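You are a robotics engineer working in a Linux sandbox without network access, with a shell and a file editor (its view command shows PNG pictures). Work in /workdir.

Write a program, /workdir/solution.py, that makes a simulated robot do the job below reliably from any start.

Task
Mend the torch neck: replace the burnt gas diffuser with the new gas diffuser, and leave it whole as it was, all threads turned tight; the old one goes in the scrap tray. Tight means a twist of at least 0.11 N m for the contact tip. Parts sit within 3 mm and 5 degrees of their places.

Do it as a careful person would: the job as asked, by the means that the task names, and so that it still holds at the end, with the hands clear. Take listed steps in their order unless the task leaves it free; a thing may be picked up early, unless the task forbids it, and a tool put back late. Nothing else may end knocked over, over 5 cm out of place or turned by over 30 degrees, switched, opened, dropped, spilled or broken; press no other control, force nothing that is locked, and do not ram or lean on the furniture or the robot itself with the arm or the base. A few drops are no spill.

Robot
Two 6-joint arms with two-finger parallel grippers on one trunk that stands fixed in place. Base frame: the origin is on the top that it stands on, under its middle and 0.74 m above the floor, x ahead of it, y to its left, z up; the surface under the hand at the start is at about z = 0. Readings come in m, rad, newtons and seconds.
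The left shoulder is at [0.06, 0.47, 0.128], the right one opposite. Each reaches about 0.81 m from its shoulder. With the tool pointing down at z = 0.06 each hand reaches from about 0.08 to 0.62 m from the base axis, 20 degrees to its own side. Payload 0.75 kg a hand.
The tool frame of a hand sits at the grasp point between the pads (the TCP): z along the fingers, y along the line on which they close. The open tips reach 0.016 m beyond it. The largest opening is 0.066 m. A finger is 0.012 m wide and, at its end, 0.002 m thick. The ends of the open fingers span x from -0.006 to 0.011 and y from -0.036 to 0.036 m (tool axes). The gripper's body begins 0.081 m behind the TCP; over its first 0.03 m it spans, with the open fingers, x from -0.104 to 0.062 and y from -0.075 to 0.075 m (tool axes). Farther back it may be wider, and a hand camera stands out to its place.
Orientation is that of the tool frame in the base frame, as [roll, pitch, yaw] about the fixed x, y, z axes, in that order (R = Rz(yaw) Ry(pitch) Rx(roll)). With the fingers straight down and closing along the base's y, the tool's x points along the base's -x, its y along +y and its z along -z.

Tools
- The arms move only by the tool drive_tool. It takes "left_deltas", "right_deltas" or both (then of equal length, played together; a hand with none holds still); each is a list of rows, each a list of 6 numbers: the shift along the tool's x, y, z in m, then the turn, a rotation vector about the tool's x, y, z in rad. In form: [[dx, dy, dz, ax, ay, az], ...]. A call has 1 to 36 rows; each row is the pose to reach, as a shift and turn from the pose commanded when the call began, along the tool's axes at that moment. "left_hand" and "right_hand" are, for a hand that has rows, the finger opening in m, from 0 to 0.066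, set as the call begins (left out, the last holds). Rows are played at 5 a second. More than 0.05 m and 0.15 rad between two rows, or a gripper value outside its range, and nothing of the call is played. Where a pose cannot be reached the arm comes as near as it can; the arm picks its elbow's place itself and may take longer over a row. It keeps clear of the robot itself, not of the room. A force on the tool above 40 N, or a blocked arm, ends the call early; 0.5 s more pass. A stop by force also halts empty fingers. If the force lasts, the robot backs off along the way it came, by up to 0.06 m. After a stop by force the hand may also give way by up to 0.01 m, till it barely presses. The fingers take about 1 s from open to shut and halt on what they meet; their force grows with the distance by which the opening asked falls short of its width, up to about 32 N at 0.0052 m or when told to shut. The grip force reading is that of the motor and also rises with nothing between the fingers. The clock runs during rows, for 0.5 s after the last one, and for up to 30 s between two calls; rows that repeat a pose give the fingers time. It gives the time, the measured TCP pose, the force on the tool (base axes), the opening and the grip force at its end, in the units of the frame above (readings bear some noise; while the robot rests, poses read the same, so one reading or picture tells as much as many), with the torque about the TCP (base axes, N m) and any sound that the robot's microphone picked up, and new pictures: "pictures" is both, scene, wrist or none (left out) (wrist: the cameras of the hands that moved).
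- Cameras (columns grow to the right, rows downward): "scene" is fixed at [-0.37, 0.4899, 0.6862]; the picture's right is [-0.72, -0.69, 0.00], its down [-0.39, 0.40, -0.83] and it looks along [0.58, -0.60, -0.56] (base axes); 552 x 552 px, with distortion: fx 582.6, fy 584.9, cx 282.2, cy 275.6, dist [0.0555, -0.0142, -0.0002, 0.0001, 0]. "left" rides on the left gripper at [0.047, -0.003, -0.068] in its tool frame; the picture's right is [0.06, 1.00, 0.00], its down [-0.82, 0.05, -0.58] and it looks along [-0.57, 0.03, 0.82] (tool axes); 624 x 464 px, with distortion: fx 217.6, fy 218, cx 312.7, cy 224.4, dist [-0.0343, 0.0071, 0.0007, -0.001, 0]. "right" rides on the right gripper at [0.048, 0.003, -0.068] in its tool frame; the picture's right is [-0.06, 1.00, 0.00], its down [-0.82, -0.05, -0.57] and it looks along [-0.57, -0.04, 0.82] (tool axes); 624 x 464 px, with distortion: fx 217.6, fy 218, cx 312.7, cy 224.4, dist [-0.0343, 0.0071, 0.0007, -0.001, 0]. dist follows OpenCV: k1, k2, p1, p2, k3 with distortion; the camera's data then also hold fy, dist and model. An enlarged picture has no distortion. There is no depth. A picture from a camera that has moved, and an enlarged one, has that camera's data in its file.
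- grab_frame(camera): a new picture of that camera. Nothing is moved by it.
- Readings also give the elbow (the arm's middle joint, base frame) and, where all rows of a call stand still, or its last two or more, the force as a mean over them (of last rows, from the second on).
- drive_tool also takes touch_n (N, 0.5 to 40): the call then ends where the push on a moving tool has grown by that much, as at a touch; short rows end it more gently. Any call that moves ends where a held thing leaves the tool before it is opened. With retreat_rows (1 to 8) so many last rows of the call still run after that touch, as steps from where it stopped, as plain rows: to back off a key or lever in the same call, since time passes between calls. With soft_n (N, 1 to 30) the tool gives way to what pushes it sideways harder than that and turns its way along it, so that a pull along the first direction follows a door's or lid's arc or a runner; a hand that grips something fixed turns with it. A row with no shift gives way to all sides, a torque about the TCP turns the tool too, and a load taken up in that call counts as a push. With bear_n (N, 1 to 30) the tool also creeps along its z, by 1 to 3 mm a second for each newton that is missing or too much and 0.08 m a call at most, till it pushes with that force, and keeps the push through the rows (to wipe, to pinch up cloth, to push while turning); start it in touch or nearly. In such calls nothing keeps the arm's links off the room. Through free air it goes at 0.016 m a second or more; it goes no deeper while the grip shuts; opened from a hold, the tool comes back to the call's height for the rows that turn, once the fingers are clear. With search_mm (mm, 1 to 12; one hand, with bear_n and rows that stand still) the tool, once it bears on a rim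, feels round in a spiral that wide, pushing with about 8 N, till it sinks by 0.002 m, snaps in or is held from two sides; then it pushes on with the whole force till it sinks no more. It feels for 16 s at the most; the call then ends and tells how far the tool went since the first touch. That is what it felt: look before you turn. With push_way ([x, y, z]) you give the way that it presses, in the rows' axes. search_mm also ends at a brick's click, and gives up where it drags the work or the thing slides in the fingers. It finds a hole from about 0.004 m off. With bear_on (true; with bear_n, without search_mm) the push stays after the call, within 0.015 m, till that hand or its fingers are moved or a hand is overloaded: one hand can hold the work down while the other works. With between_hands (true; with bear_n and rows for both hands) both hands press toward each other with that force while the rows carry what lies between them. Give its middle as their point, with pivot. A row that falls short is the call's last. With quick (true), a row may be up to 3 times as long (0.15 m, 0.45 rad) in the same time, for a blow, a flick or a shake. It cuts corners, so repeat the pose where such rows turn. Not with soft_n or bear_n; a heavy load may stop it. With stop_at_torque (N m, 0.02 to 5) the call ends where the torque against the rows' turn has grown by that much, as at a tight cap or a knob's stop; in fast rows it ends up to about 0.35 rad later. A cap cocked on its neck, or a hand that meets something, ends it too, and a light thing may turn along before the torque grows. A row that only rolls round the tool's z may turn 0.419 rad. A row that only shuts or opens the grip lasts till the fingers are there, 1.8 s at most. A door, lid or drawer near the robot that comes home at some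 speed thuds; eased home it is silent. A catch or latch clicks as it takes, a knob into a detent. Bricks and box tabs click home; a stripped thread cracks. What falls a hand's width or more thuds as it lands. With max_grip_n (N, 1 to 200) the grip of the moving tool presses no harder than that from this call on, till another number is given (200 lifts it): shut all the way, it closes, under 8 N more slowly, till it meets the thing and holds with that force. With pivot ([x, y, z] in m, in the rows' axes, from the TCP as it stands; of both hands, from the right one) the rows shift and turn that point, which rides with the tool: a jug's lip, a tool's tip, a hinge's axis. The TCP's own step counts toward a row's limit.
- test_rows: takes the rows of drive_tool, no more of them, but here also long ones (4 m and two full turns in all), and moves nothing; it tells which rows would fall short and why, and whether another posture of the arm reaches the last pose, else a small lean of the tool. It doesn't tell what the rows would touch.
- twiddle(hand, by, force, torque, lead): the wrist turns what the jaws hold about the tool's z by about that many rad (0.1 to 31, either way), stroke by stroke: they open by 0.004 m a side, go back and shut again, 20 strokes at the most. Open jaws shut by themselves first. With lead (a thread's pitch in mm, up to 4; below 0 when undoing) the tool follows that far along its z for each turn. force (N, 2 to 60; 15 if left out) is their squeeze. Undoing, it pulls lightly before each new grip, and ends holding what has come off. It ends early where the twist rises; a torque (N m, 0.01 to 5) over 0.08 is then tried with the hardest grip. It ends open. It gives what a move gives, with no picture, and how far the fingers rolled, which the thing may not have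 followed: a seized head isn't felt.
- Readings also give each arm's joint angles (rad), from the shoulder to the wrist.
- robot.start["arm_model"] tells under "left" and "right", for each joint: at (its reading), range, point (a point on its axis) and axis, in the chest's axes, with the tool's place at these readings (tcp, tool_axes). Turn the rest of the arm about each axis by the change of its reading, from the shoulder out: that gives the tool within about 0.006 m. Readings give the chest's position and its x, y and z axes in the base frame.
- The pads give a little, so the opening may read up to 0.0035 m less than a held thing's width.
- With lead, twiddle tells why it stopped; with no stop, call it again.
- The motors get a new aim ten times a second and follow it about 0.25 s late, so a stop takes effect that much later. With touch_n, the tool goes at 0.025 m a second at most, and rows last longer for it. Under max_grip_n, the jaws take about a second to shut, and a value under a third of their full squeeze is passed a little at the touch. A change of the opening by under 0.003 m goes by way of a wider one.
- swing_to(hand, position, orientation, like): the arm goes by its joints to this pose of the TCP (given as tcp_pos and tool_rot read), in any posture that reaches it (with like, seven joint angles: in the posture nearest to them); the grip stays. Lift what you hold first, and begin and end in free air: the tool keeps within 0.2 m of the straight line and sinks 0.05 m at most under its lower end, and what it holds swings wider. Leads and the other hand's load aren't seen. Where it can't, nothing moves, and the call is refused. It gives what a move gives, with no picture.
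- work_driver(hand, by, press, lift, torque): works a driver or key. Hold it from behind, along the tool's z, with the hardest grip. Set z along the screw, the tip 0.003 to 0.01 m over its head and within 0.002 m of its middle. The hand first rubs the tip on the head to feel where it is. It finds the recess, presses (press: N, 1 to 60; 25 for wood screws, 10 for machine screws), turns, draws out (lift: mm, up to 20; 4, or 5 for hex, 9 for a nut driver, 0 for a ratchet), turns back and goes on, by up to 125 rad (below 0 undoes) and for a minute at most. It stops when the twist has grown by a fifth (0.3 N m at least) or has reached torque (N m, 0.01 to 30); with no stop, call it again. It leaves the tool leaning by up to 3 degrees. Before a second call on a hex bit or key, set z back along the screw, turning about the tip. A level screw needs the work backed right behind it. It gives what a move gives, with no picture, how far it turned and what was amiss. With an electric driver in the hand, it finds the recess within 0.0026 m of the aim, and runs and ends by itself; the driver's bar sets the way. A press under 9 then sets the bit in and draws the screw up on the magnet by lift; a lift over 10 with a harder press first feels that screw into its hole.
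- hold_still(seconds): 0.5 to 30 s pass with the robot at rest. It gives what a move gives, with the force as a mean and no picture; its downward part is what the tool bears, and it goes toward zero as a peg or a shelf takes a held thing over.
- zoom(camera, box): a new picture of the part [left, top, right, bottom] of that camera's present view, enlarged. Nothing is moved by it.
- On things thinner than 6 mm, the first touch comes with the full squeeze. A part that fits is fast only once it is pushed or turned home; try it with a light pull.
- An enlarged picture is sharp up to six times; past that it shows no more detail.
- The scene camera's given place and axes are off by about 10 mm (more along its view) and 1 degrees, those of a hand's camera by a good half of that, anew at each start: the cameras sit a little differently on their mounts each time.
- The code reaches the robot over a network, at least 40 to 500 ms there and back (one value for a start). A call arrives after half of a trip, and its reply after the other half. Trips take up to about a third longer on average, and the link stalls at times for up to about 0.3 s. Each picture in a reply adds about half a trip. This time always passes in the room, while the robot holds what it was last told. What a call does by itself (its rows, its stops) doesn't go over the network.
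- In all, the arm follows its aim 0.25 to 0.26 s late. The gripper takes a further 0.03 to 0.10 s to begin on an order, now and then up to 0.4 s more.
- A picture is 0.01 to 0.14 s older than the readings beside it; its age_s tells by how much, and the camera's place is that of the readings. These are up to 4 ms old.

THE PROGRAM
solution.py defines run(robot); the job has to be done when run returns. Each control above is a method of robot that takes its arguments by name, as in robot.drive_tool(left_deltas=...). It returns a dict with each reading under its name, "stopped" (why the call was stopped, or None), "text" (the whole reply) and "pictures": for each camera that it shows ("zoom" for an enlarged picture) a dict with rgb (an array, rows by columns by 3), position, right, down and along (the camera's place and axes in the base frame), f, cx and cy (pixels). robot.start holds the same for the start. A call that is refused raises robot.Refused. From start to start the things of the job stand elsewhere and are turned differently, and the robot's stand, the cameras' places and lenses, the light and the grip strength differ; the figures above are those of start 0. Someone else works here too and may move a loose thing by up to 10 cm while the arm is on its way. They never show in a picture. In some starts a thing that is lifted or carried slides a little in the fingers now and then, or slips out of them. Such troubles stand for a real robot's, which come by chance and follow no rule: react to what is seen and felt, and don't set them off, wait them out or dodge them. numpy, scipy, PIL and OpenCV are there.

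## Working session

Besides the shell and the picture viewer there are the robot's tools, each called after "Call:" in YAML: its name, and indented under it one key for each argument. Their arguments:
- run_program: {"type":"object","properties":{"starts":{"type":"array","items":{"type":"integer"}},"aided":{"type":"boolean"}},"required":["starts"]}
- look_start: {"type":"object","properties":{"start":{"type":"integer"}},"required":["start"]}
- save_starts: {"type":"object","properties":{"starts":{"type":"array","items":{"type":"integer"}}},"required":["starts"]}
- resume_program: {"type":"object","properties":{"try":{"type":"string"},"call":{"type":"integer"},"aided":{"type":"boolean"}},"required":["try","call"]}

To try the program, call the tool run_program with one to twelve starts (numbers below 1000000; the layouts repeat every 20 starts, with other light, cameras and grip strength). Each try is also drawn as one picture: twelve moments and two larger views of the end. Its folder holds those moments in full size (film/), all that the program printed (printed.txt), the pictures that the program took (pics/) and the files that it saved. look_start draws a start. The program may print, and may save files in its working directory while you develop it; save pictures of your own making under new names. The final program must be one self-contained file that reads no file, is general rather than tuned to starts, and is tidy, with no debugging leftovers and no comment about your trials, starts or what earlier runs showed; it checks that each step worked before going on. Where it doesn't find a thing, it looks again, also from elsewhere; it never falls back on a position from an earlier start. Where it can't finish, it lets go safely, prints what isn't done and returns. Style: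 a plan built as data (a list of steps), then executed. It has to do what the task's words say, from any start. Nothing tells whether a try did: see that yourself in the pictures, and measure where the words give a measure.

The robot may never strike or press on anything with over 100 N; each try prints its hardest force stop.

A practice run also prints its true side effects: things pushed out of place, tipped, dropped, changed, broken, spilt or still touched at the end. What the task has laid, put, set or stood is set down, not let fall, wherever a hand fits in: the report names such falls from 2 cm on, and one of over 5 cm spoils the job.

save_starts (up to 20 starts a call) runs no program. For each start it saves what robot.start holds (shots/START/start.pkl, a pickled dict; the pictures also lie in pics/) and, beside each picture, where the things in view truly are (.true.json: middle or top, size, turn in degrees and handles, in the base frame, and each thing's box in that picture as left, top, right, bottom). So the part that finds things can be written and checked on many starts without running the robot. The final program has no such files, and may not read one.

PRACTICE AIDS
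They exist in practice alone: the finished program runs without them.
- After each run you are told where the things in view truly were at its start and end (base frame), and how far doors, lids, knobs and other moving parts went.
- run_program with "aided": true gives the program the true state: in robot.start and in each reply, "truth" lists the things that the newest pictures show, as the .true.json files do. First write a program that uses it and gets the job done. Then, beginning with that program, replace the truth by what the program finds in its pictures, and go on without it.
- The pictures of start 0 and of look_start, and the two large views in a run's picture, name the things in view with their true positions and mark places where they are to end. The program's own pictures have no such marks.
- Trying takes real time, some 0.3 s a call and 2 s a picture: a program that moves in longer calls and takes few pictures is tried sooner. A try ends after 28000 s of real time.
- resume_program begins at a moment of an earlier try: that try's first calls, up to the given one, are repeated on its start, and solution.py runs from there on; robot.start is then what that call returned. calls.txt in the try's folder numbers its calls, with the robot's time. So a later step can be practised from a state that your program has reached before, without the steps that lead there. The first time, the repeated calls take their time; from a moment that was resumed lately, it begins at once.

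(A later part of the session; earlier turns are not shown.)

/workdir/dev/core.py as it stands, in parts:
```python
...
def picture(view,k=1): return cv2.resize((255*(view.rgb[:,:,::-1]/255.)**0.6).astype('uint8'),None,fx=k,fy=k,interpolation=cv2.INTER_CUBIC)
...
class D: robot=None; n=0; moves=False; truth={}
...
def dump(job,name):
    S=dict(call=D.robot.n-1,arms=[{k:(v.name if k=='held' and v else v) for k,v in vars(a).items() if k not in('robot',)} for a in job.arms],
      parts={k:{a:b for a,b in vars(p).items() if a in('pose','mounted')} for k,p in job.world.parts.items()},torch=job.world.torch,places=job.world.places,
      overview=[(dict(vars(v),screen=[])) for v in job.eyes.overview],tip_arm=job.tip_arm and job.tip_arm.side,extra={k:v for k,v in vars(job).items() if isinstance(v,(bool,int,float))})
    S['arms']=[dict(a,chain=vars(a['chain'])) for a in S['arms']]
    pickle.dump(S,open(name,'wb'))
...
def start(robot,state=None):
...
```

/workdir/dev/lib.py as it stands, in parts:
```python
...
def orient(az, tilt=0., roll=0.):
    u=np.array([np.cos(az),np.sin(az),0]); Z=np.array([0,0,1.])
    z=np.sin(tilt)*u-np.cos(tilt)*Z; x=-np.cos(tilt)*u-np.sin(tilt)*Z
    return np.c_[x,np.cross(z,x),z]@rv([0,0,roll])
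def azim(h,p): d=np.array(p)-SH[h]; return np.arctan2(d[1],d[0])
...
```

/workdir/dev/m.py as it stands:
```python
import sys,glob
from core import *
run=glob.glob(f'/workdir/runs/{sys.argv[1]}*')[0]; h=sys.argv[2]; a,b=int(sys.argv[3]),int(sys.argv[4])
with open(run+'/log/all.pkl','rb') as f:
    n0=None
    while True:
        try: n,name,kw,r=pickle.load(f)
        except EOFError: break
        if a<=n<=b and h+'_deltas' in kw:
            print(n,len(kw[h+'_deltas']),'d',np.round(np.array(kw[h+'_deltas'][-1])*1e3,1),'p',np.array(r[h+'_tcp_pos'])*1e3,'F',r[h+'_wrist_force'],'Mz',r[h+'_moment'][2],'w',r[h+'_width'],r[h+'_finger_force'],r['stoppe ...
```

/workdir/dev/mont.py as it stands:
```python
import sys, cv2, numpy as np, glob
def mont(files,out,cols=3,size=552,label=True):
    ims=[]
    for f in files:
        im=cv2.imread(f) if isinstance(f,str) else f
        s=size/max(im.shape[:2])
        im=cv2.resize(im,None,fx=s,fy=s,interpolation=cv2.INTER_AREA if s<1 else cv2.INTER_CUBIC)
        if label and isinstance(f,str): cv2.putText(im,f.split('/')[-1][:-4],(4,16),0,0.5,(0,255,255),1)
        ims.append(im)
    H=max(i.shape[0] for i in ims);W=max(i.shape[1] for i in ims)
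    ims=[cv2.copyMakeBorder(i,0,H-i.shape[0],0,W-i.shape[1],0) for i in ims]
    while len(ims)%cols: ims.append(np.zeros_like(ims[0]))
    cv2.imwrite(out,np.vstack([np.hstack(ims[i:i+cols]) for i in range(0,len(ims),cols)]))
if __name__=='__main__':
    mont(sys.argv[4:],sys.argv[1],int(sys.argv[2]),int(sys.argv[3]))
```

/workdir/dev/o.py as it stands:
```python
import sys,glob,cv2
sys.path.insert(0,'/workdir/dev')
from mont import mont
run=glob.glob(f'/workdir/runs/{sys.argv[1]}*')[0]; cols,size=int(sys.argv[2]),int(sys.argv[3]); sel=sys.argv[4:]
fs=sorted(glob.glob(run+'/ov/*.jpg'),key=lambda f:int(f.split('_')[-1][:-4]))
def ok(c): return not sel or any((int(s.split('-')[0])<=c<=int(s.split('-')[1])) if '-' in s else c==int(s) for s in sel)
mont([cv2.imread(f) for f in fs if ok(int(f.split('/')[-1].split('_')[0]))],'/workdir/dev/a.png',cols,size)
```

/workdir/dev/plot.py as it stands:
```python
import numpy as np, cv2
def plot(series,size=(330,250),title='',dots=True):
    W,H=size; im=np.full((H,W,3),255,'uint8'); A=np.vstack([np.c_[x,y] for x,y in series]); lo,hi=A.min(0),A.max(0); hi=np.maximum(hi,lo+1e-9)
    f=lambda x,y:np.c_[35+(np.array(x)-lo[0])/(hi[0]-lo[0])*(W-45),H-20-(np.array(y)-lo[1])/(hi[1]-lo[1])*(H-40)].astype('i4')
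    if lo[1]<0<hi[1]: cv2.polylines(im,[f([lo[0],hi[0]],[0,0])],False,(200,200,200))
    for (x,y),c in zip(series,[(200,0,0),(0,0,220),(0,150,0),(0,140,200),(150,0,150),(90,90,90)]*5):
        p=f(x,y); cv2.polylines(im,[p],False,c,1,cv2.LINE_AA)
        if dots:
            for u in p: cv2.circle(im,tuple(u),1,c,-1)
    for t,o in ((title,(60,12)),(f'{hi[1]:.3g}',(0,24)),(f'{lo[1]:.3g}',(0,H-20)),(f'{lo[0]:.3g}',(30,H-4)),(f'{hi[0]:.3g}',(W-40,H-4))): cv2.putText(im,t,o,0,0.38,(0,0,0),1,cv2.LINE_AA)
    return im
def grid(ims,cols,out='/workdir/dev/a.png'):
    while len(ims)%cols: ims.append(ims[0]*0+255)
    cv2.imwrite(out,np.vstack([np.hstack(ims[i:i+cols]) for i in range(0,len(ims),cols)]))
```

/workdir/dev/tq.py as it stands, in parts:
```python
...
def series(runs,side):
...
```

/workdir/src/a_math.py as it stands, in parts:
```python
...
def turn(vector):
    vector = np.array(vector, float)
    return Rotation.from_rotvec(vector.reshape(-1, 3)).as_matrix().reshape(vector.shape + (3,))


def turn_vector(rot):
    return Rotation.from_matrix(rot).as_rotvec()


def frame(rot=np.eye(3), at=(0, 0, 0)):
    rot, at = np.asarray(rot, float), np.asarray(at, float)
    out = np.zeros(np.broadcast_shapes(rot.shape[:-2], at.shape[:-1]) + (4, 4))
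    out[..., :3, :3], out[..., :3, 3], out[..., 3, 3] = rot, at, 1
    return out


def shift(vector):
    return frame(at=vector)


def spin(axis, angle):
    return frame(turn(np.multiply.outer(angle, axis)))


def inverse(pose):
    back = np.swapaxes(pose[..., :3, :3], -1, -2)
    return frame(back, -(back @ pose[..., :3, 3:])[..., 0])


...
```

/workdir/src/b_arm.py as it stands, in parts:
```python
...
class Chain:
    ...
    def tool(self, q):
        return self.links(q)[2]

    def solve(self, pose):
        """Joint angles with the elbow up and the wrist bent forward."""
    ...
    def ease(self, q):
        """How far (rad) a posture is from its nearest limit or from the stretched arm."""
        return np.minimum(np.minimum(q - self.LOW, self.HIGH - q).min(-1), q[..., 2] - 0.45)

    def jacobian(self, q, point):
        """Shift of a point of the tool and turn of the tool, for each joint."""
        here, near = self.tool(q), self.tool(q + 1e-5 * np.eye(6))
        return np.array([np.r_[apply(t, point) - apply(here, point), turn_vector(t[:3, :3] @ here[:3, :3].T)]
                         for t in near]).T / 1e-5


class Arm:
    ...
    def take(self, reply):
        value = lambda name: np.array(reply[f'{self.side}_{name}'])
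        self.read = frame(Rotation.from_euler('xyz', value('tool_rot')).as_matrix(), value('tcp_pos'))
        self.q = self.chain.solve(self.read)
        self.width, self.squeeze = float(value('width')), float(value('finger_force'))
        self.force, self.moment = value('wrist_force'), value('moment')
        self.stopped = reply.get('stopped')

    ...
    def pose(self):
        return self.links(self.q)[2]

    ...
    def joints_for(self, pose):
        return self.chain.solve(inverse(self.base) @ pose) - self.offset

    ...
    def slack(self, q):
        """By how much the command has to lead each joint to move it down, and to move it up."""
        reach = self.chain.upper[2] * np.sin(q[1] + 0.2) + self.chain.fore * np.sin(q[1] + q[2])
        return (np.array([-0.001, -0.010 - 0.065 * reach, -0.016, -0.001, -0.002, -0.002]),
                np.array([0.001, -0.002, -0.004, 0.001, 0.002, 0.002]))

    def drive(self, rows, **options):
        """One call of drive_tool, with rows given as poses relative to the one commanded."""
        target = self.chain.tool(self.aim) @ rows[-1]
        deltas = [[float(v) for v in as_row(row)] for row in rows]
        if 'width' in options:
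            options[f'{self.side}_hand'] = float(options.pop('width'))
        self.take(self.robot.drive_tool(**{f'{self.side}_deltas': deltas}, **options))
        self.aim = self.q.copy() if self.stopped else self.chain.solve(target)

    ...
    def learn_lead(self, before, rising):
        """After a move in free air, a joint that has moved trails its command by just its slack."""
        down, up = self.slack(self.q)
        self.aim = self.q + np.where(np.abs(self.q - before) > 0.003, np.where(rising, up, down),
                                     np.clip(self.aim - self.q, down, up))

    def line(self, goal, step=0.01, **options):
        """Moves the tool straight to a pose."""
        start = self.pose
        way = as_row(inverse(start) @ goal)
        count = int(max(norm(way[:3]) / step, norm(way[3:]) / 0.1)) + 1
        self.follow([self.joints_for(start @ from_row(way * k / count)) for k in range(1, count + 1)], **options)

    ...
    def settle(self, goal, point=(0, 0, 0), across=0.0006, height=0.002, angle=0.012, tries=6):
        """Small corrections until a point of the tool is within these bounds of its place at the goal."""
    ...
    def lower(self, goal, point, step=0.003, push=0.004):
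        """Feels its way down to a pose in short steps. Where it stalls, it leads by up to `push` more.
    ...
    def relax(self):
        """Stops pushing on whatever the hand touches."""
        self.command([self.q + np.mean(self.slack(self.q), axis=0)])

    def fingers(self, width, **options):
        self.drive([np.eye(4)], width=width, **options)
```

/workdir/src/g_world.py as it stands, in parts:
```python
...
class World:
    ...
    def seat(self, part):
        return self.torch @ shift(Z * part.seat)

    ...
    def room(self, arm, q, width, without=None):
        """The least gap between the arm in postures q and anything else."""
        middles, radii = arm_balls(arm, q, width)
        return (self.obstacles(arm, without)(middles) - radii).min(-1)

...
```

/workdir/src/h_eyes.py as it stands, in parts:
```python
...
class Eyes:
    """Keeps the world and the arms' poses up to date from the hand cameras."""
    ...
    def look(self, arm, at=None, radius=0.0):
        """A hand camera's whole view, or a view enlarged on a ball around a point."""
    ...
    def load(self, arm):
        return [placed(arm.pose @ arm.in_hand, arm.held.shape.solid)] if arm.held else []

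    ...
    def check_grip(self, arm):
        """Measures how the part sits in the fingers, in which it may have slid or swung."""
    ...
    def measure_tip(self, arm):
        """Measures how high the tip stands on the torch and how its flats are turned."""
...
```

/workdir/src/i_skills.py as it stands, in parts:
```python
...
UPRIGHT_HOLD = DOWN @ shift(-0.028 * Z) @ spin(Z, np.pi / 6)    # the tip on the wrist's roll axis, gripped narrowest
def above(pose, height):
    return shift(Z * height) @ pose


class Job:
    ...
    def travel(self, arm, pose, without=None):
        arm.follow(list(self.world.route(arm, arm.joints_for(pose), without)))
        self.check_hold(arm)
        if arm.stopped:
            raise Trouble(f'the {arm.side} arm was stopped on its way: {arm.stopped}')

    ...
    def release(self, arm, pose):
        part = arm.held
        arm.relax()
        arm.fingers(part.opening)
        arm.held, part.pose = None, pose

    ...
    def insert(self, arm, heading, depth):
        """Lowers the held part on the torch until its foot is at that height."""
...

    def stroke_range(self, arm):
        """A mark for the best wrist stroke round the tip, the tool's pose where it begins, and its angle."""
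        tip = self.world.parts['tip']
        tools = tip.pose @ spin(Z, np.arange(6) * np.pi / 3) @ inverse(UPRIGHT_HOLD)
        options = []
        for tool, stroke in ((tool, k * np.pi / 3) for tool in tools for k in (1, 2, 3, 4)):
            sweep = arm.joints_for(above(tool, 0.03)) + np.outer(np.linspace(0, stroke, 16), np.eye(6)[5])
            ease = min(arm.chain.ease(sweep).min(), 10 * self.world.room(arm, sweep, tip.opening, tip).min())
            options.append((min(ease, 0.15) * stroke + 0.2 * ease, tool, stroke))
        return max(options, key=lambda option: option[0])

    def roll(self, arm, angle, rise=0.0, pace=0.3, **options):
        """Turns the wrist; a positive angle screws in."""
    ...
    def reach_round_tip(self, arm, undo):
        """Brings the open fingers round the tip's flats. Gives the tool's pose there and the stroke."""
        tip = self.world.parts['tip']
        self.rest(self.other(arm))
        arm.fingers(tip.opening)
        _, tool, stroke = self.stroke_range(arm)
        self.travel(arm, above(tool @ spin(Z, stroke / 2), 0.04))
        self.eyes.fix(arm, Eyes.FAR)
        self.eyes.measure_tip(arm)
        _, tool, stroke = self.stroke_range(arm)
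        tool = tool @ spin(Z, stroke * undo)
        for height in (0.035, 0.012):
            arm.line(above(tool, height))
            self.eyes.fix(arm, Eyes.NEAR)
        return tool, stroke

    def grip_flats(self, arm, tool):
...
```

```bash
cd /workdir/dev; cat > tq2.py <<'E'
from tq import *
from plot import *
ims=[]
for side in ('right','left'):
    S=series(['021'],side)
    R={}
    with open('/workdir/runs/021_start2/log/all.pkl','rb') as f:
        while True:
            try: n,name,kw,r=pickle.load(f)
            except EOFError: break
            r.pop('pictures'); R[n]=r
    for s in S:
        r=R[s['n']]; s['j']=np.array(r[side+'_joint angles'])[[0,1,3,4,5,6]]; s['F']=np.array(r[side+'_wrist_force'])
    d=np.array([s['j']-s['q'] for s in S]); print(side,'joint reading - solved',d.mean(0),d.std(0))
    if side=='right': S=[s for s in S if 57<=s['n']<=112]
    L=np.array([s['lead']+s['q']-s['j']+d.mean(0) for s in S])
    for nm,pt in (('tcp',np.zeros(3)),('wrist',-Z*S[0]['ch'].hand)):
        T=np.array([-s['ch'].jacobian(s['q'],pt)[:3,:3].T@s['F'] for s in S])
        if side=='right':
          for k in range(3): ims.append(plot([(L[:,k]*1e3,T[:,k])],title=f'{side} {nm} j{k}'))
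grid(ims,3)
E
python tq2.py
```

```text
right joint reading - solved [ 0.    -0.001  0.001 -0.    -0.001 -0.001] [0.001 0.001 0.002 0.001 0.001 0.001]
left joint reading - solved [ 2.184  0.    -0.001 -0.585  0.001  1.194] [0.599 0.001 0.001 0.431 0.001 0.69 ]
```

View /workdir/dev/a.png

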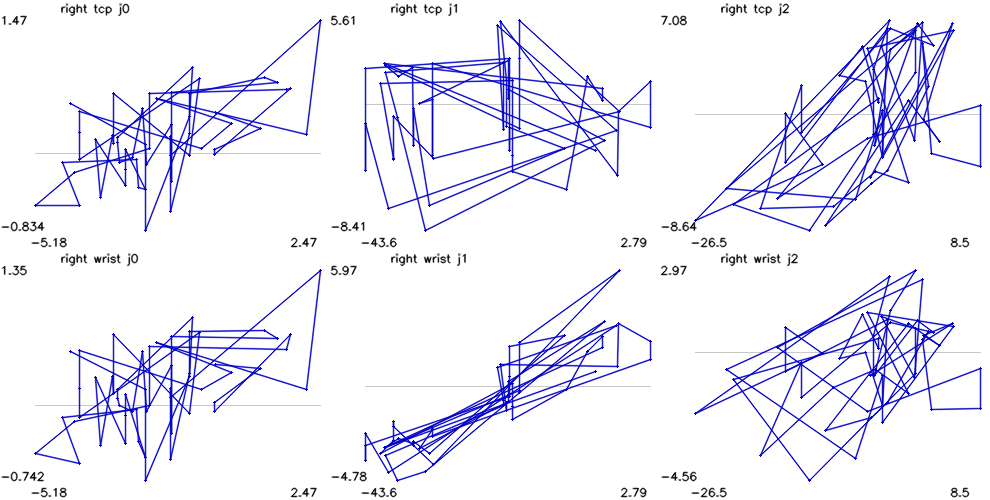

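```bash
cd /workdir; python - <<'E'
p='src/b_arm.py'; s=open(p).read()
s=s.replace("self.aim = self.q.copy() if self.stopped else self.chain.solve(target)","self.aim = self.q + np.mean(self.slack(self.q), axis=0) if self.stopped else self.chain.solve(target)")
open(p,'w').write(s)
import pickle; print(pickle.load(open('runs/030_start2/s8.pkl','rb'))['call'])
E
cat > solution.py <<'E'
import sys; sys.path.insert(0,'/workdir/dev')
from core import *
def run(robot):
    J=start(robot,'/workdir/runs/030_start2/s8.pkl'); W=J.world; P=W.parts; L,R=J.arms; E=J.eyes
    arm=R; part=arm.held; arm.in_hand=UPRIGHT_HOLD
    heading=J.heading(arm,W.seat(part))
    at=lambda h,dx=0,dy=0: W.torch@shift([dx,dy,h])@heading@inverse(arm.in_hand)
    foot=lambda:(inverse(W.torch)@arm.pose@arm.in_hand)[:3,3]*1e3
    J.travel(arm,at(0.199)); E.check_grip(arm); E.fix(arm,Eyes.FAR)
    arm.settle(at(0.194),arm.in_hand[:3,3],across=0.0012,height=0.006)
    arm.line(at(0.182),step=0.005); E.check_grip(arm); E.fix(arm,Eyes.NEAR,0.16); print(arm.in_hand)
    D.moves=True
    arm.lower(at(0.165),arm.in_hand[:3,3],push=0.002); print('stall',foot(),arm.force)
    E.check_grip(arm); E.fix(arm,Eyes.NEAR,0.16); print('seen',foot())
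    dump(J,'s9.pkl')
    # side view
    a=L; T=W.torch[:3,3]+Z*0.175; Rt=orient(azim('left',T),np.radians(70)); cam=frame(Rt)@a.mount
    d=cam[:3,:3]@turn(X*0.12)@Z
    goal=frame(Rt,T-d*0.2-cam[:3,3]); print(goal, W.room(a,a.joints_for(goal),a.width), a.chain.ease(a.joints_for(goal)))
    v=E.look(arm,T,0.012); cv2.imwrite('own.png',picture(v))
    for k in range(4):
        J.roll(arm,0.6*(-1)**(k+1)); print('rolled',foot(),arm.force,arm.moment)
E
```

```text
192
```

Call:
resume_program:
  try: "030_start2"
  call: 193

```text
start 2: the program crashed; ended at 402 s after 0 calls; force stops 0; side effects: tn tip is still touched; picture: runs/031_start2/film.png
truly, at the start (base frame, m): gas diffuser middle [0.118, -0.215, 0.012], turned 131.0 degrees; contact tip middle [0.29, -0.01, 0.187], turned -90.0 degrees; gas shroud middle [0.29, -0.01, 0.171], turned -90.0 degrees; scrap tray top [0.254, 0.243, 0.004], turned -106.0 degrees; scrap tray middle [0.254, 0.243, 0.015], turned -106.0 degrees; tip block middle [0.357, -0.241, 0.01], turned -83.0 degrees; clipboard middle [0.57, -0.45, 0.009], turned -86.0 degrees
truly, at the end (base frame, m): gas diffuser middle [0.29, -0.011, 0.162], turned 144.0 degrees; contact tip middle [0.34, -0.188, 0.23], turned 9.0 degrees; gas shroud middle [0.205, -0.18, 0.039], turned -103.0 degrees; burnt gas diffuser middle [0.253, 0.245, 0.016], turned -46.0 degrees; scrap tray top [0.255, 0.242, 0.004], turned -106.0 degrees; scrap tray middle [0.255, 0.242, 0.015], turned -106.0 degrees; tip block middle [0.357, -0.241, 0.01], turned -83.0 degrees; leaflet middle [0.544, -0.068, 0.133], turned -88.0 degrees; clipboard middle [0.57, -0.45, 0.009], turned -86.0 degrees
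Traceback (most recent call last):
  File "solution.py", line 6, in run
    heading=J.heading(arm,W.seat(part))
  File "/workdir/src/i_skills.py", line 110, in heading
    raise Trouble(f'the {arm.side} arm cannot get the {arm.held.name} there')
core.Trouble: the right arm cannot get the tip there
```

```bash
cd /workdir; python - <<'E'
p='src/i_skills.py'; s=open(p).read()
s=s.replace("def stroke_range(self, arm):","def stroke_range(self, arm, pose):")
s=s.replace("tools = tip.pose @ spin(Z, np.arange(6)","tools = pose @ spin(Z, np.arange(6)")
s=s.replace("self.stroke_range(arm)","self.stroke_range(arm, tip.pose)")
open(p,'w').write(s)
s=open('solution.py').read()
s=s.replace("    heading=J.heading(arm,W.seat(part))\n","    _,tool,stroke=J.stroke_range(arm,W.seat(part)); heading=inverse(W.seat(part))@tool@UPRIGHT_HOLD; print(heading,stroke,arm.joints_for(tool))\n")
open('solution.py','w').write(s)
E
```

```text
(no output)
```

Call:
resume_program:
  try: "030_start2"
  call: 192

```text
start 2: the program ran to its end; ended at 425 s after 18 calls; force stops 0; side effects: tn tip is still touched; picture: runs/032_start2/film.png
truly, at the start (base frame, m): gas diffuser middle [0.118, -0.215, 0.012], turned 131.0 degrees; contact tip middle [0.29, -0.01, 0.187], turned -90.0 degrees; gas shroud middle [0.29, -0.01, 0.171], turned -90.0 degrees; scrap tray top [0.254, 0.243, 0.004], turned -106.0 degrees; scrap tray middle [0.254, 0.243, 0.015], turned -106.0 degrees; tip block middle [0.357, -0.241, 0.01], turned -83.0 degrees; clipboard middle [0.57, -0.45, 0.009], turned -86.0 degrees
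truly, at the end (base frame, m): gas diffuser middle [0.29, -0.011, 0.162], turned 144.0 degrees; contact tip middle [0.29, -0.01, 0.192], turned 119.0 degrees; gas shroud middle [0.205, -0.18, 0.039], turned -103.0 degrees; burnt gas diffuser middle [0.253, 0.245, 0.016], turned -46.0 degrees; scrap tray top [0.255, 0.242, 0.004], turned -106.0 degrees; scrap tray middle [0.255, 0.242, 0.015], turned -106.0 degrees; leaflet middle [0.544, -0.068, 0.133], turned -88.0 degrees; tip block middle [0.357, -0.241, 0.01], turned -83.0 degrees
[[-0.5    0.866  0.    -0.   ]
 [-0.866 -0.5    0.    -0.   ]
 [ 0.    -0.     1.     0.   ]
 [ 0.     0.     0.     1.   ]] 4.1887902047863905 [ 1.119  0.59   0.815 -0.018  1.718 -2.498]
  [195] grip r sup 0.80/91 x 0.8 -1.4 -0.8 0.5 0.2 -0.2
  [197] fix r sup 0.62/564 x 0.4 0.3 0.5 -0.6 -0.1 -0.3
  [200] grip r sup 0.82/92 x 0.6 0.2 0.4 -0.4 1.2 0.1
  [201] fix r sup 0.58/144 x 0.2 0.2 -0.4 0.5 0.4 -0.0
[[-0.867  0.498 -0.025 -0.001]
 [ 0.498  0.867 -0.001 -0.001]
 [ 0.021 -0.014 -1.     0.028]
 [ 0.     0.     0.     1.   ]]
     [202] r to [294.231  -9.569 196.179] miss [0.  1.  3.1] dq [ -4 -23  51   8 -38  -3] err [ 4 -1 -9 -9  2 -1] 
     [203] r to [294.231  -9.569 194.209] miss [0.  1.1 5.1] dq [ -4  -2  21   9 -10   1] err [  4  -1 -16  -8   7  -1] 
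stall [  0.288   1.179 170.763] [11.2 22.6 14.4]
  [204] grip r sup 0.82/92 x 0.0 -0.0 -0.2 0.5 -0.9 -0.1
  [205] fix r sup 0.59/139 x 0.0 0.1 0.2 0.2 0.1 -0.0
seen [  0.061   0.893 170.818]
[[-0.149  0.9    0.41   0.234]
 [ 0.308  0.436 -0.846  0.093]
 [-0.94   0.    -0.342  0.165]
 [ 0.     0.     0.     1.   ]] 0.05108337605135226 -0.28955049593157867
rolled [  0.543   3.412 170.296] [13.  26.8 13.6] [-0.05  0.16 -0.32]
rolled [  2.254   2.379 170.473] [13.9 26.6 14.1] [-0.24  0.18  0.01]
rolled [ -0.056   2.803 170.599] [ 2.5  5.1 -0.7] [ 0.27 -0.01 -0.06]
rolled [  2.283   2.307 170.177] [-2.  -6.7 -8.5] [ 0.46 -0.34  0.01]
```

```bash
cd /workdir/dev; python m.py 032 right 192 212 | cut -c1-200; python o.py 032 3 500 200 201 205; python - <<'E'
import cv2,numpy as np
a=cv2.imread('a.png'); b=cv2.imread('/workdir/runs/032_start2/own.png'); b=cv2.resize(b,(int(b.shape[1]*a.shape[0]/b.shape[0]),a.shape[0])); cv2.imwrite('a.png',np.vstack([a[:,:1000],np.hstack([a[:,1000:],b])[:,:1000]]))
E
```

```text
193 36 d [ -181.3   158.1   -98.3   -23.7    -6.2 -1771. ] p [ 342.8 -205.3  238.7] F [-9.2, -9.9, -8.8] Mz -0.05 w 0.0128 19.7  
194 30 d [ -196.5   -54.6    15.4     7.5   -14.4 -1506.1] p [290.7  -7.  222. ] F [-12.2, -24.9, -13.0] Mz -0.07 w 0.0128 20.0  
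198 2 d [ 0.1  0.5 -1.  -4.1  3.6 -8.4] p [290.9  -6.8 223.7] F [-11.7, -24.1, -14.4] Mz -0.01 w 0.0128 20.0  
199 4 d [-1.6  1.2 16.3 -6.8 -3.8 -6.9] p [291.4  -6.5 199.6] F [11.4, 22.6, 13.3] Mz -0.01 w 0.0128 20.6  
202 2 d [-0.2  1.5  3.2 13.3  2.1  0.2] p [291.4  -6.7 199.6] F [11.1, 23.4, 14.0] Mz -0.02 w 0.0128 20.3  
203 2 d [-0.   0.   2.  -0.1 -0.   2.4] p [291.4  -6.7 199.6] F [11.2, 22.6, 14.4] Mz -0.04 w 0.0128 20.0  
207 3 d [   0.    0.    0.    0.    0. -600.] p [291.9  -4.  199.1] F [13.0, 26.8, 13.6] Mz -0.32 w 0.0137 19.8  
208 3 d [  0.   0.   0.   0.   0. 600.] p [293.4  -5.8 199.3] F [13.9, 26.6, 14.1] Mz 0.01 w 0.0137 20.2  
209 3 d [   0.    0.    0.    0.    0. -600.] p [291.2  -4.5 199.4] F [2.5, 5.1, -0.7] Mz -0.06 w 0.0137 20.6  
210 3 d [  0.   0.   0.   0.   0. 600.] p [293.4  -5.9 199. ] F [-2.0, -6.7, -8.5] Mz 0.01 w 0.0137 20.3  
```

View /workdir/dev/a.png

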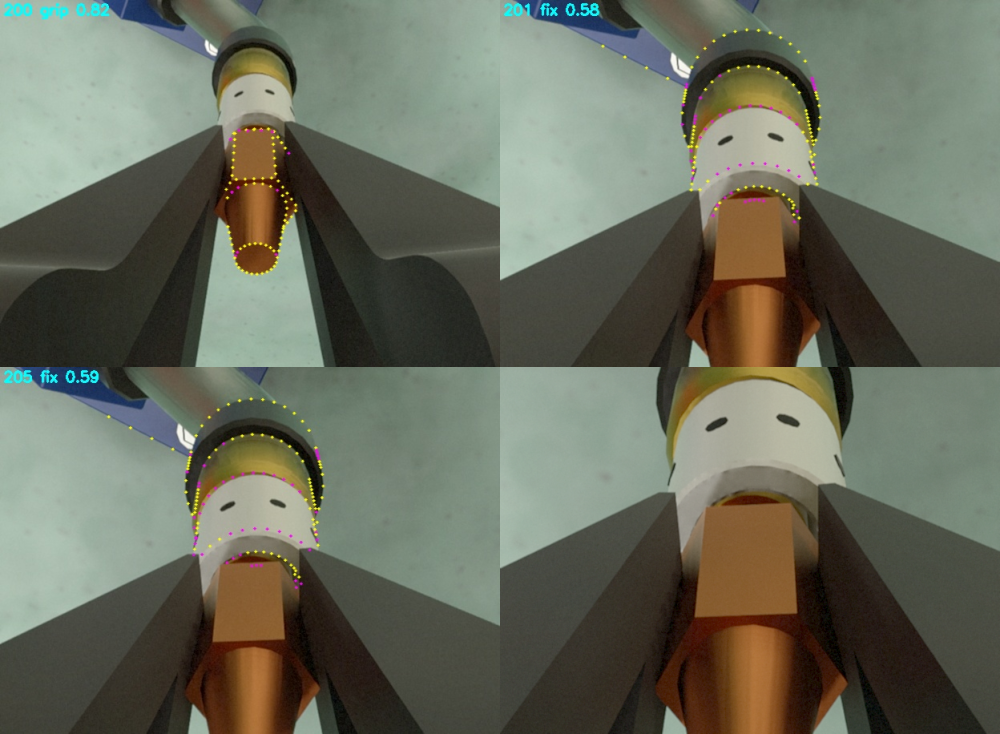

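```bash
cd /workdir/dev; cat > tq3.py <<'E'
from tq import *
from plot import *
def raw(run):
    R={}
    with open(glob.glob(f'/workdir/runs/{run}*')[0]+'/log/all.pkl','rb') as f:
        while True:
            try: n,name,kw,r=pickle.load(f)
            except EOFError: break
            r.pop('pictures',None); R[n]=r
    return R
ims=[]
for run in ('021','020','017_start5'):
  R=raw(run)
  for side in ('right','left'):
    S=series([run],side)
    if len(S)<8: continue
    for s in S:
        r=R[s['n']]; s['F']=np.array(r[side+'_wrist_force'])
        s['T']=-s['ch'].jacobian(s['q'],-Z*s['ch'].hand)[:3,:3].T@s['F']; q=s['q']
        s['reach']=s['ch'].upper[2]*np.sin(q[1]+0.2)+s['ch'].fore*np.sin(q[1]+q[2])
    L=np.array([s['lead'] for s in S]); T=np.array([s['T'] for s in S]); re=np.array([s['reach'] for s in S]); dq=np.array([s['dq'] for s in S])
    A=np.c_[T[:,1],re,np.ones(len(S))]; c=np.linalg.lstsq(A,L[:,1],rcond=None)[0]
    print(run,side,len(S),'shoulder',c*1e3,'res',np.std(A@c-L[:,1])*1e3,'raw',L[:,1].std()*1e3)
    A=np.c_[T[:,1:],re,np.ones(len(S))]; c=np.linalg.lstsq(A,L[:,2],rcond=None)[0]
    print('      elbow',c*1e3,'res',np.std(A@c-L[:,2])*1e3,'raw',L[:,2].std()*1e3)
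    if run=='021' and side=='left':
        for s in S: print(s['n'],s['rows'],'dq',np.round(s['dq'][:3]*1e3).astype(int),'lead',np.round(s['lead'][:3]*1e3).astype(int),'T',np.round(s['T'],1),'reach %.2f'%s['reach'])
E
python tq3.py
```

```text
021 right 70 shoulder [  5.531 -52.183   7.728] res 6.5621935288094635 raw 15.03875546869197
      elbow [ -1.781   2.428 -15.366   2.513] res 6.460998240522134 raw 8.433609747399904
021 left 52 shoulder [  6.507 -47.285  14.478] res 4.097735446606773 raw 17.11162784809189
      elbow [-0.375  3.758 11.296 -7.059] res 3.7501493787609075 raw 6.855121190568937
1 4 dq [ 14 -24 100] lead [ -1 -24   6] T [ 0.4 -3.1  1.1] reach 0.38
3 1 dq [ 1 -5  5] lead [ -1 -19   0] T [-0.2 -2.7  0.7] reach 0.38
5 1 dq [0 0 0] lead [ -2 -19   1] T [-0.  -2.2  0.5] reach 0.38
13 14 dq [-486 -200  281] lead [  5 -16   0] T [-0.4 -2.3  1.6] reach 0.33
18 36 dq [ 845 -378  813] lead [ -5 -11   2] T [ 0.3 -1.5  1.9] reach 0.23
19 14 dq [ 312 -147  303] lead [-3 -5  0] T [ 0.4 -1.5  2. ] reach 0.19
22 1 dq [ 9 -3  5] lead [-12  -2  -4] T [ 0.3 -1.5 -0.4] reach 0.18
23 36 dq [-749  602 -793] lead [-2  9 -7] T [-0.5  1.5 -1.8] reach 0.37
24 7 dq [-129   99 -130] lead [ -1  11 -13] T [-0.4  2.2 -1.1] reach 0.40
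27 2 dq [-20   1  -2] lead [ 0  9 -8] T [-0.4  1.7 -0.7] reach 0.40
28 10 dq [  1  37 222] lead [-2 11  1] T [0.1 1.5 1.5] reach 0.40
30 3 dq [ 0  9 33] lead [ 0 11  1] T [0.1 2.2 1.9] reach 0.40
31 1 dq [-2  1  2] lead [ 2 11 -1] T [0.2 2.6 2.7] reach 0.40
32 21 dq [   0  -41 -262] lead [  4 -31 -10] T [ 0.  -4.1 -2.7] reach 0.40
34 24 dq [-195  585 -311] lead [ -4   5 -11] T [-0.8  1.9 -1.7] reach 0.53
36 4 dq [-2 29 27] lead [-1  2  6] T [0.1 1.7 0.8] reach 0.53
37 2 dq [0 1 9] lead [2 1 7] T [1.  1.6 1.3] reach 0.53
38 2 dq [3 2 6] lead [3 4 4] T [0.2 1.9 1.2] reach 0.53
39 2 dq [0 5 1] lead [ 3  4 -1] T [ 0.2  1.9 -0. ] reach 0.53
40 2 dq [1 5 3] lead [3 3 3] T [0.3 1.5 0.8] reach 0.53
41 2 dq [1 6 0] lead [2 2 7] T [0.7 2.6 1.4] reach 0.53
42 2 dq [0 1 7] lead [1 6 5] T [0.4 3.5 2.8] reach 0.53
43 2 dq [0 0 2] lead [0 9 4] T [1.  3.6 2.9] reach 0.53
44 2 dq [2 0 0] lead [  1 -19   1] T [-0.1 -1.7 -2. ] reach 0.53
45 1 dq [ 0  1 -1] lead [  1 -19   2] T [-0.4 -0.9 -0.9] reach 0.53
46 3 dq [  1 -23  -4] lead [  1 -39 -14] T [-0.3 -4.3 -2.2] reach 0.53
48 10 dq [  -1  -83 -131] lead [  3 -39 -11] T [-0.3 -3.6 -2. ] reach 0.53
49 36 dq [ 601 -772  622] lead [ -2 -19   2] T [ 0.5 -3.5  1. ] reach 0.33
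50 27 dq [ 491 -463  695] lead [-11  -4  -3] T [ 0.1 -2.1  1.4] reach 0.18
121 1 dq [  3 -14   7] lead [-14  10 -10] T [ 0.2 -0.3 -0. ] reach 0.18
122 36 dq [-531  711 -946] lead [ -3  14 -16] T [-0.5  1.4 -1.9] reach 0.40
123 18 dq [-256  349 -470] lead [-3  6 -6] T [-0.6  2.1 -1.4] reach 0.49
126 3 dq [ -5 -17  33] lead [ -2 -32   2] T [-0.1 -3.5  1.2] reach 0.48
127 4 dq [ -1 -14 116] lead [ -2 -36   9] T [-0.1 -3.3  1.4] reach 0.48
129 3 dq [-2 -3 47] lead [ -1 -35   8] T [-0.8 -3.2  1.5] reach 0.48
130 1 dq [ 0 -3  5] lead [ -1 -31   3] T [-0.1 -3.2  1.5] reach 0.48
131 10 dq [   0    4 -157] lead [  1  15 -20] T [ 0.1  1.1 -2.2] reach 0.48
133 36 dq [  80 -565 1067] lead [  3 -18   4] T [ 0.4 -2.3  1.7] reach 0.30
134 8 dq [100  13 201] lead [ 4 11  5] T [0.3 1.6 1.7] reach 0.28
136 4 dq [ 5 50 48] lead [ 2 12  4] T [0.  1.5 1.9] reach 0.27
137 2 dq [0 6 4] lead [-2 14  3] T [-0.3  1.8  1.7] reach 0.27
138 2 dq [-3 11  3] lead [-1 11  4] T [-0.3  1.2  0.9] reach 0.28
139 2 dq [ 0 10  5] lead [2 8 4] T [0.3 1.1 1.7] reach 0.28
140 2 dq [5 0 8] lead [-1 14  1] T [0.2 1.8 1.7] reach 0.27
141 2 dq [ 0 11  6] lead [-2 13  0] T [-0.3  1.9  0.9] reach 0.27
142 2 dq [ 0 11 -2] lead [-5 15 -6] T [-0.1  2.4 -1.1] reach 0.27
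143 2 dq [-5  5 -1] lead [-2 18  5] T [-0.2  3.8  2.5] reach 0.28
144 2 dq [-2  0  1] lead [ 2 24  7] T [0.2 4.8 2.7] reach 0.28
145 2 dq [-2  0  0] lead [-2  2 -6] T [-0.   0.3 -0.8] reach 0.28
146 1 dq [ 2  0 -1] lead [-4  2 -5] T [ 0.2 -0.1 -1.2] reach 0.28
147 3 dq [ -2 -30 -24] lead [ -3 -20  -8] T [-0.1 -2.8 -2.3] reach 0.28
149 5 dq [  0 -69 -46] lead [ -3 -19 -10] T [-0.2 -2.7 -1.9] reach 0.28
020 left 24 shoulder [  5.585 -53.355   8.979] res 5.255810108483733 raw 12.138059787116655
      elbow [ -0.572   3.32   32.482 -11.457] res 4.138620434094372 raw 7.518823428357432
```

```bash
cd /workdir; python - <<'E'
p='src/b_arm.py'; s=open(p).read()
s=s.replace("""        self.aim = self.q + np.mean(self.slack(self.q), axis=0) if self.stopped else self.chain.solve(target)
""","""        self.note_lead(np.mean(self.slack(self.q), axis=0) if self.stopped else self.chain.solve(target) - self.q)

    def note_lead(self, lead):
        \"\"\"Notes by how much the command leads the joints, as far as the motors' torque bears that out.\"\"\"
        torque = -self.force @ self.chain.jacobian(self.q, -self.chain.hand * Z)[:3]
        felt = np.array([-0.0142, -0.0093]) + np.array([0.0068, 0.0033]) * torque[1:3]
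        self.aim = self.q + np.r_[lead[0], np.clip(lead[1:3], felt - 0.005, felt + 0.005), lead[3:]]
        if D.moves: print('        lead', np.round(lead[1:3] * 1e3), 'felt', np.round(felt * 1e3)) #dbg
""")
s=s.replace("""        self.aim = self.q + np.where(np.abs(self.q - before) > 0.003, np.where(rising, up, down),
                                     np.clip(self.aim - self.q, down, up))
""","""        self.note_lead(np.where(np.abs(self.q - before) > 0.003, np.where(rising, up, down),
                                np.clip(self.aim - self.q, down, up)))
""")
s=s.replace("        self.force, self.moment = value('wrist_force'), value('moment')\n","        self.force = value('mean force' if f'{self.side}_mean force' in reply else 'wrist_force')\n        self.moment = value('moment')\n")
open(p,'w').write(s)
import pickle; print(pickle.load(open('runs/032_start2/s9.pkl','rb'))['call'])
E
cat > solution.py <<'E'
import sys; sys.path.insert(0,'/workdir/dev')
from core import *
def run(robot):
    J=start(robot,'/workdir/runs/032_start2/s9.pkl'); W=J.world; P=W.parts; L,R=J.arms; E=J.eyes
    arm=R; tip=arm.held; J.tip_arm=R
    foot=lambda:(inverse(W.torch)@arm.pose@UPRIGHT_HOLD)[:3,3]*1e3
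    stroke=4*np.pi/3; rise=PITCH*stroke/2/np.pi
    def rep(t): print(t,'foot',foot(),'roll %.3f'%arm.q[5],'Mz',arm.moment[2],'F',arm.force,'w',arm.width,arm.squeeze,arm.stopped or '')
    J.roll(arm,stroke,-rise,stop_at_torque=0.15); rep('first')
    before=arm.pose; arm.line(above(before,0.007),free=False); rep('pull')
    pose=W.torch@shift(Z*0.1702)@spin(Z,turn_vector((inverse(W.torch)@before@UPRIGHT_HOLD)[:3,:3])[2])
    J.release(arm,pose); tip.mounted=True; rep('released')
    E.fix(arm,Eyes.NEAR); E.measure_tip(arm); print('tip z',tip.pose[2,3])
    _,tool,stroke=J.stroke_range(arm,tip.pose)
    for k in range(7):
        J.roll(arm,arm.joints_for(tool)[5]-arm.q[5]); E.fix(arm,Eyes.NEAR); 
        J.grip_flats(arm,tool); rep('gripped')
        if k==4: dump(J,'s10.pkl'); break
        J.roll(arm,stroke,-rise,stop_at_torque=0.15); rep('turned')
        if arm.stopped: break
        arm.relax(); arm.fingers(tip.opening); tool=above(tool,-rise); tip.pose=above(tip.pose,-rise)
        E.measure_tip(arm); print('tip z',tip.pose[2,3])
    for k in range(40):
        arm.drive([spin(Z,0.15)]); rep('step')
        if abs(arm.moment[2])>0.3: break
    arm.fingers(tip.opening); E.measure_tip(arm); print('tip z',tip.pose[2,3])
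E
```

```text
205
```

Call:
resume_program:
  try: "032_start2"
  call: 205

```text
start 2: the program ran to its end; ended at 538 s after 87 calls; force stops 0; side effects: none; picture: runs/033_start2/film.png
truly, at the start (base frame, m): gas diffuser middle [0.118, -0.215, 0.012], turned 131.0 degrees; contact tip middle [0.29, -0.01, 0.187], turned -90.0 degrees; gas shroud middle [0.29, -0.01, 0.171], turned -90.0 degrees; scrap tray top [0.254, 0.243, 0.004], turned -106.0 degrees; scrap tray middle [0.254, 0.243, 0.015], turned -106.0 degrees; tip block middle [0.357, -0.241, 0.01], turned -83.0 degrees; clipboard middle [0.57, -0.45, 0.009], turned -86.0 degrees
truly, at the end (base frame, m): gas diffuser middle [0.29, -0.011, 0.162], turned 143.0 degrees; contact tip middle [0.29, -0.01, 0.187], turned 135.0 degrees; gas shroud middle [0.205, -0.18, 0.039], turned -103.0 degrees; burnt gas diffuser middle [0.253, 0.245, 0.016], turned -46.0 degrees; scrap tray top [0.255, 0.242, 0.004], turned -106.0 degrees; scrap tray middle [0.255, 0.242, 0.015], turned -106.0 degrees; leaflet middle [0.544, -0.068, 0.133], turned -88.0 degrees; tip block middle [0.357, -0.241, 0.01], turned -83.0 degrees
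 foot [  1.083  -2.749 165.646] roll -1.038 Mz 0.07 F [-4.2 -9.9 -6.4] w 0.0128 19.7 
step foot [  0.752  -2.776 165.651] roll -0.893 Mz 0.05 F [-2.  -9.6 -5.9] w 0.0128 19.7 
step foot [  0.625  -2.866 165.659] roll -0.739 Mz 0.04 F [-3.5 -9.4 -4.7] w 0.0128 19.8 
step foot [  0.411  -2.856 165.566] roll -0.588 Mz 0.0 F [-2.9 -7.2 -4.3] w 0.0128 19.5 
step foot [  0.206  -2.927 165.561] roll -0.436 Mz 0.06 F [ -6.  -15.2 -10.2] w 0.0128 20.5 
step foot [ -0.064  -2.702 165.361] roll -0.288 Mz 0.02 F [-12.6 -29.1 -18.1] w 0.0128 20.0 
step foot [ -0.27   -2.801 165.352] roll -0.137 Mz 0.08 F [-2.3 -7.6 -5.7] w 0.0128 20.0 
step foot [ -0.496  -2.689 165.358] roll 0.014 Mz 0.0 F [ 7.4 14.1  4.1] w 0.0128 19.6 
step foot [ -0.588  -2.545 165.362] roll 0.164 Mz -0.01 F [ 7.8 14.4  6. ] w 0.0128 20.2 
step foot [ -0.817  -2.405 165.273] roll 0.316 Mz 0.01 F [ 7.7 14.   5.1] w 0.0128 19.8 
step foot [ -0.946  -2.289 165.278] roll 0.466 Mz 0.01 F [ 7.1 13.2  6.2] w 0.0128 19.9 
step foot [ -1.026  -2.085 165.274] roll 0.613 Mz 0.06 F [ -6.7 -16.9 -11.6] w 0.0128 20.0 
step foot [ -1.178  -2.016 165.276] roll 0.761 Mz 0.0 F [ -6.4 -13.2  -8.9] w 0.0128 19.8 
step foot [ -1.311  -1.774 165.582] roll 0.913 Mz 0.03 F [ -8.1 -16.9 -11.6] w 0.0128 19.9 
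step foot [ -1.345  -1.634 165.575] roll 1.063 Mz 0.0 F [ -7.6 -15.9 -11.4] w 0.0128 20.1 
step foot [ -1.24   -1.452 165.555] roll 1.215 Mz 0.06 F [-1.1 -3.1 -2.6] w 0.0128 19.8 
step foot [ -1.263  -1.282 165.465] roll 1.361 Mz 0.03 F [1.  3.2 0.3] w 0.0128 19.8 
step foot [ -1.325  -1.07  165.261] roll 1.510 Mz 0.03 F [1.4 3.4 0.2] w 0.0128 20.1 
step foot [ -1.238  -0.885 165.255] roll 1.658 Mz 0.07 F [ 1.2  3.5 -0.3] w 0.0128 20.0 
step foot [ -1.143  -0.709 165.262] roll 1.809 Mz 0.09 F [ 2.1  3.7 -0.5] w 0.0128 19.8 
step foot [ -1.144  -0.469 165.363] roll 1.950 Mz 0.21 F [ 1.9  3.4 -0.8] w 0.013 20.1 
step foot [ -1.681   0.131 165.464] roll 2.101 Mz 0.17 F [10.1 20.1  4.2] w 0.0134 19.7 
step foot [ -1.712   1.047 165.357] roll 2.251 Mz 0.26 F [ 4.7  7.6 -1.3] w 0.0141 20.4 
step foot [ -1.844   2.686 165.254] roll 2.393 Mz 0.24 F [ -3.8  -7.2 -10.9] w 0.0137 20.2 
step foot [ -0.997   3.774 165.346] roll 2.552 Mz 0.27 F [ 4.1 11.3 -3.3] w 0.013 19.7 
step foot [  0.071   5.208 165.336] roll 2.700 Mz 0.25 F [ 4.5  9.2 -5. ] w 0.0124 19.8 
step foot [  0.622   6.337 165.424] roll 2.845 Mz 0.36 F [ 2.4  5.1 -9.4] w 0.012 19.9 
  [292] tip r sup 0.83/116 x -0.6 -0.2 -0.6 0.1 -0.1 -17.6
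tip z 0.16806105639060087
```

```bash
cd /workdir; cat runs/033_start2/printed.txt | cut -c1-170
```

```text
first foot [ -2.177   0.494 170.609] roll 1.662 Mz 0.03 F [ 2.2 10.6  6.7] w 0.0128 20.4 
pull foot [ -2.212   0.187 170.588] roll 1.668 Mz 0.04 F [-13.4 -24.5 -17. ] w 0.0128 19.7 
released foot [ -2.432   0.554 171.075] roll 1.664 Mz -0.06 F [ -9.67 -19.3  -10.35] w 0.0319 0.0 
  [210] fix r sup 0.67/309 x 0.3 -0.9 0.2 0.5 0.3 0.2
  [211] tip r sup 0.77/118 x 0.1 0.1 0.1 -0.0 0.1 0.3
tip z 0.17026419597799874
  [213] fix r sup 0.68/318 x 1.3 -1.3 0.0 -0.7 0.1 -0.2
gripped foot [  1.021  -1.049 171.451] roll -2.535 Mz 0.05 F [11.74 22.88  7.62] w 0.0128 20.3 
turned foot [ -0.394  -1.102 170.877] roll 1.643 Mz 0.0 F [ 8.8 18.   2.4] w 0.0128 19.8 
  [219] tip r sup 0.75/116 x -0.5 -1.1 0.6 0.2 -0.0 1.3
tip z 0.1700336092886133
  [221] fix r sup 0.69/314 x 0.1 -0.0 0.3 0.1 0.0 -0.0
gripped foot [  0.665  -1.284 168.808] roll -2.531 Mz -0.03 F [-3.27 -6.55  1.15] w 0.0128 19.9 
turned foot [ -0.145  -1.114 168.118] roll 1.644 Mz 0.03 F [-1.5 -5.3  2.4] w 0.0128 20.1 
  [229] tip r sup 0.75/116 x -0.6 -1.1 0.1 0.2 0.0 0.2
tip z 0.1692964909070609
  [231] fix r sup 0.68/309 x 0.2 -0.1 0.4 -0.0 -0.0 -0.1
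gripped foot [  1.617  -0.838 169.712] roll -2.525 Mz 0.04 F [ -8.6  -21.04  -4.18] w 0.013 19.6 
turned foot [ -1.121  -1.212 168.761] roll 1.652 Mz -0.02 F [1.  0.9 7.2] w 0.0128 19.8 
  [239] tip r sup 0.78/117 x -0.8 -1.4 0.6 0.2 -0.0 -0.7
tip z 0.1690567022279115
  [241] fix r sup 0.67/311 x -0.2 0.2 0.3 -0.0 -0.2 0.1
gripped foot [  0.911  -0.739 166.031] roll -2.526 Mz -0.03 F [ -7.85 -16.    -3.26] w 0.0128 20.3 
turned foot [ -0.591  -1.046 165.146] roll 1.645 Mz 0.03 F [-4.6 -9.1 -0.1] w 0.0128 19.6 
  [249] tip r sup 0.78/115 x -0.5 -1.0 0.4 0.3 -0.0 0.5
tip z 0.16864701919377537
  [251] fix r sup 0.65/308 x 0.4 -0.0 0.6 -0.1 -0.1 0.0
gripped foot [  1.033  -0.649 165.93 ] roll -2.528 Mz -0.03 F [ 4.41  7.54 -0.72] w 0.0128 20.2 
step foot [  1.101  -0.834 165.939] roll -2.386 Mz 0.05 F [ 0.2 -2.4 -4.7] w 0.0128 20.2 
step foot [  1.1    -1.113 165.833] roll -2.239 Mz 0.03 F [-10.5 -22.3 -17.6] w 0.0128 20.8 
step foot [  1.214  -1.193 165.834] roll -2.084 Mz 0.07 F [ 6.4 10.3  0.8] w 0.0128 19.8 
step foot [  1.197  -1.509 165.84 ] roll -1.937 Mz 0.08 F [ 6.7 10.5 -0.2] w 0.0128 19.8 
step foot [  1.22   -1.693 165.743] roll -1.785 Mz 0.04 F [ 7.  10.7  0.8] w 0.0128 20.0 
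step foot [  1.21   -1.944 165.741] roll -1.638 Mz 0.07 F [5.9 8.8 1.5] w 0.0128 19.5 
step foot [  1.518  -2.26  165.74 ] roll -1.488 Mz 0.03 F [6.  8.8 0.1] w 0.0128 19.6 
step foot [  1.404  -2.377 165.643] roll -1.338 Mz 0.03 F [ 7.  10.2  1.9] w 0.0128 19.5 
step foot [  1.208  -2.547 165.653] roll -1.186 Mz 0.03 F [-3.  -7.6 -5.4] w 0.0128 19.9 
step foot [  1.083  -2.749 165.646] roll -1.038 Mz 0.07 F [-4.2 -9.9 -6.4] w 0.0128 19.7 
step foot [  0.752  -2.776 165.651] roll -0.893 Mz 0.05 F [-2.  -9.6 -5.9] w 0.0128 19.7 
step foot [  0.625  -2.866 165.659] roll -0.739 Mz 0.04 F [-3.5 -9.4 -4.7] w 0.0128 19.8 
step foot [  0.411  -2.856 165.566] roll -0.588 Mz 0.0 F [-2.9 -7.2 -4.3] w 0.0128 19.5 
step foot [  0.206  -2.927 165.561] roll -0.436 Mz 0.06 F [ -6.  -15.2 -10.2] w 0.0128 20.5 
step foot [ -0.064  -2.702 165.361] roll -0.288 Mz 0.02 F [-12.6 -29.1 -18.1] w 0.0128 20.0 
step foot [ -0.27   -2.801 165.352] roll -0.137 Mz 0.08 F [-2.3 -7.6 -5.7] w 0.0128 20.0 
step foot [ -0.496  -2.689 165.358] roll 0.014 Mz 0.0 F [ 7.4 14.1  4.1] w 0.0128 19.6 
step foot [ -0.588  -2.545 165.362] roll 0.164 Mz -0.01 F [ 7.8 14.4  6. ] w 0.0128 20.2 
step foot [ -0.817  -2.405 165.273] roll 0.316 Mz 0.01 F [ 7.7 14.   5.1] w 0.0128 19.8 
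step foot [ -0.946  -2.289 165.278] roll 0.466 Mz 0.01 F [ 7.1 13.2  6.2] w 0.0128 19.9 
step foot [ -1.026  -2.085 165.274] roll 0.613 Mz 0.06 F [ -6.7 -16.9 -11.6] w 0.0128 20.0 
step foot [ -1.178  -2.016 165.276] roll 0.761 Mz 0.0 F [ -6.4 -13.2  -8.9] w 0.0128 19.8 
step foot [ -1.311  -1.774 165.582] roll 0.913 Mz 0.03 F [ -8.1 -16.9 -11.6] w 0.0128 19.9 
step foot [ -1.345  -1.634 165.575] roll 1.063 Mz 0.0 F [ -7.6 -15.9 -11.4] w 0.0128 20.1 
step foot [ -1.24   -1.452 165.555] roll 1.215 Mz 0.06 F [-1.1 -3.1 -2.6] w 0.0128 19.8 
step foot [ -1.263  -1.282 165.465] roll 1.361 Mz 0.03 F [1.  3.2 0.3] w 0.0128 19.8 
step foot [ -1.325  -1.07  165.261] roll 1.510 Mz 0.03 F [1.4 3.4 0.2] w 0.0128 20.1 
step foot [ -1.238  -0.885 165.255] roll 1.658 Mz 0.07 F [ 1.2  3.5 -0.3] w 0.0128 20.0 
step foot [ -1.143  -0.709 165.262] roll 1.809 Mz 0.09 F [ 2.1  3.7 -0.5] w 0.0128 19.8 
step foot [ -1.144  -0.469 165.363] roll 1.950 Mz 0.21 F [ 1.9  3.4 -0.8] w 0.013 20.1 
step foot [ -1.681   0.131 165.464] roll 2.101 Mz 0.17 F [10.1 20.1  4.2] w 0.0134 19.7 
step foot [ -1.712   1.047 165.357] roll 2.251 Mz 0.26 F [ 4.7  7.6 -1.3] w 0.0141 20.4 
step foot [ -1.844   2.686 165.254] roll 2.393 Mz 0.24 F [ -3.8  -7.2 -10.9] w 0.0137 20.2 
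step foot [ -0.997   3.774 165.346] roll 2.552 Mz 0.27 F [ 4.1 11.3 -3.3] w 0.013 19.7 
step foot [  0.071   5.208 165.336] roll 2.700 Mz 0.25 F [ 4.5  9.2 -5. ] w 0.0124 19.8 
step foot [  0.622   6.337 165.424] roll 2.845 Mz 0.36 F [ 2.4  5.1 -9.4] w 0.012 19.9 
  [292] tip r sup 0.83/116 x -0.6 -0.2 -0.6 0.1 -0.1 -17.6
tip z 0.16806105639060087
```

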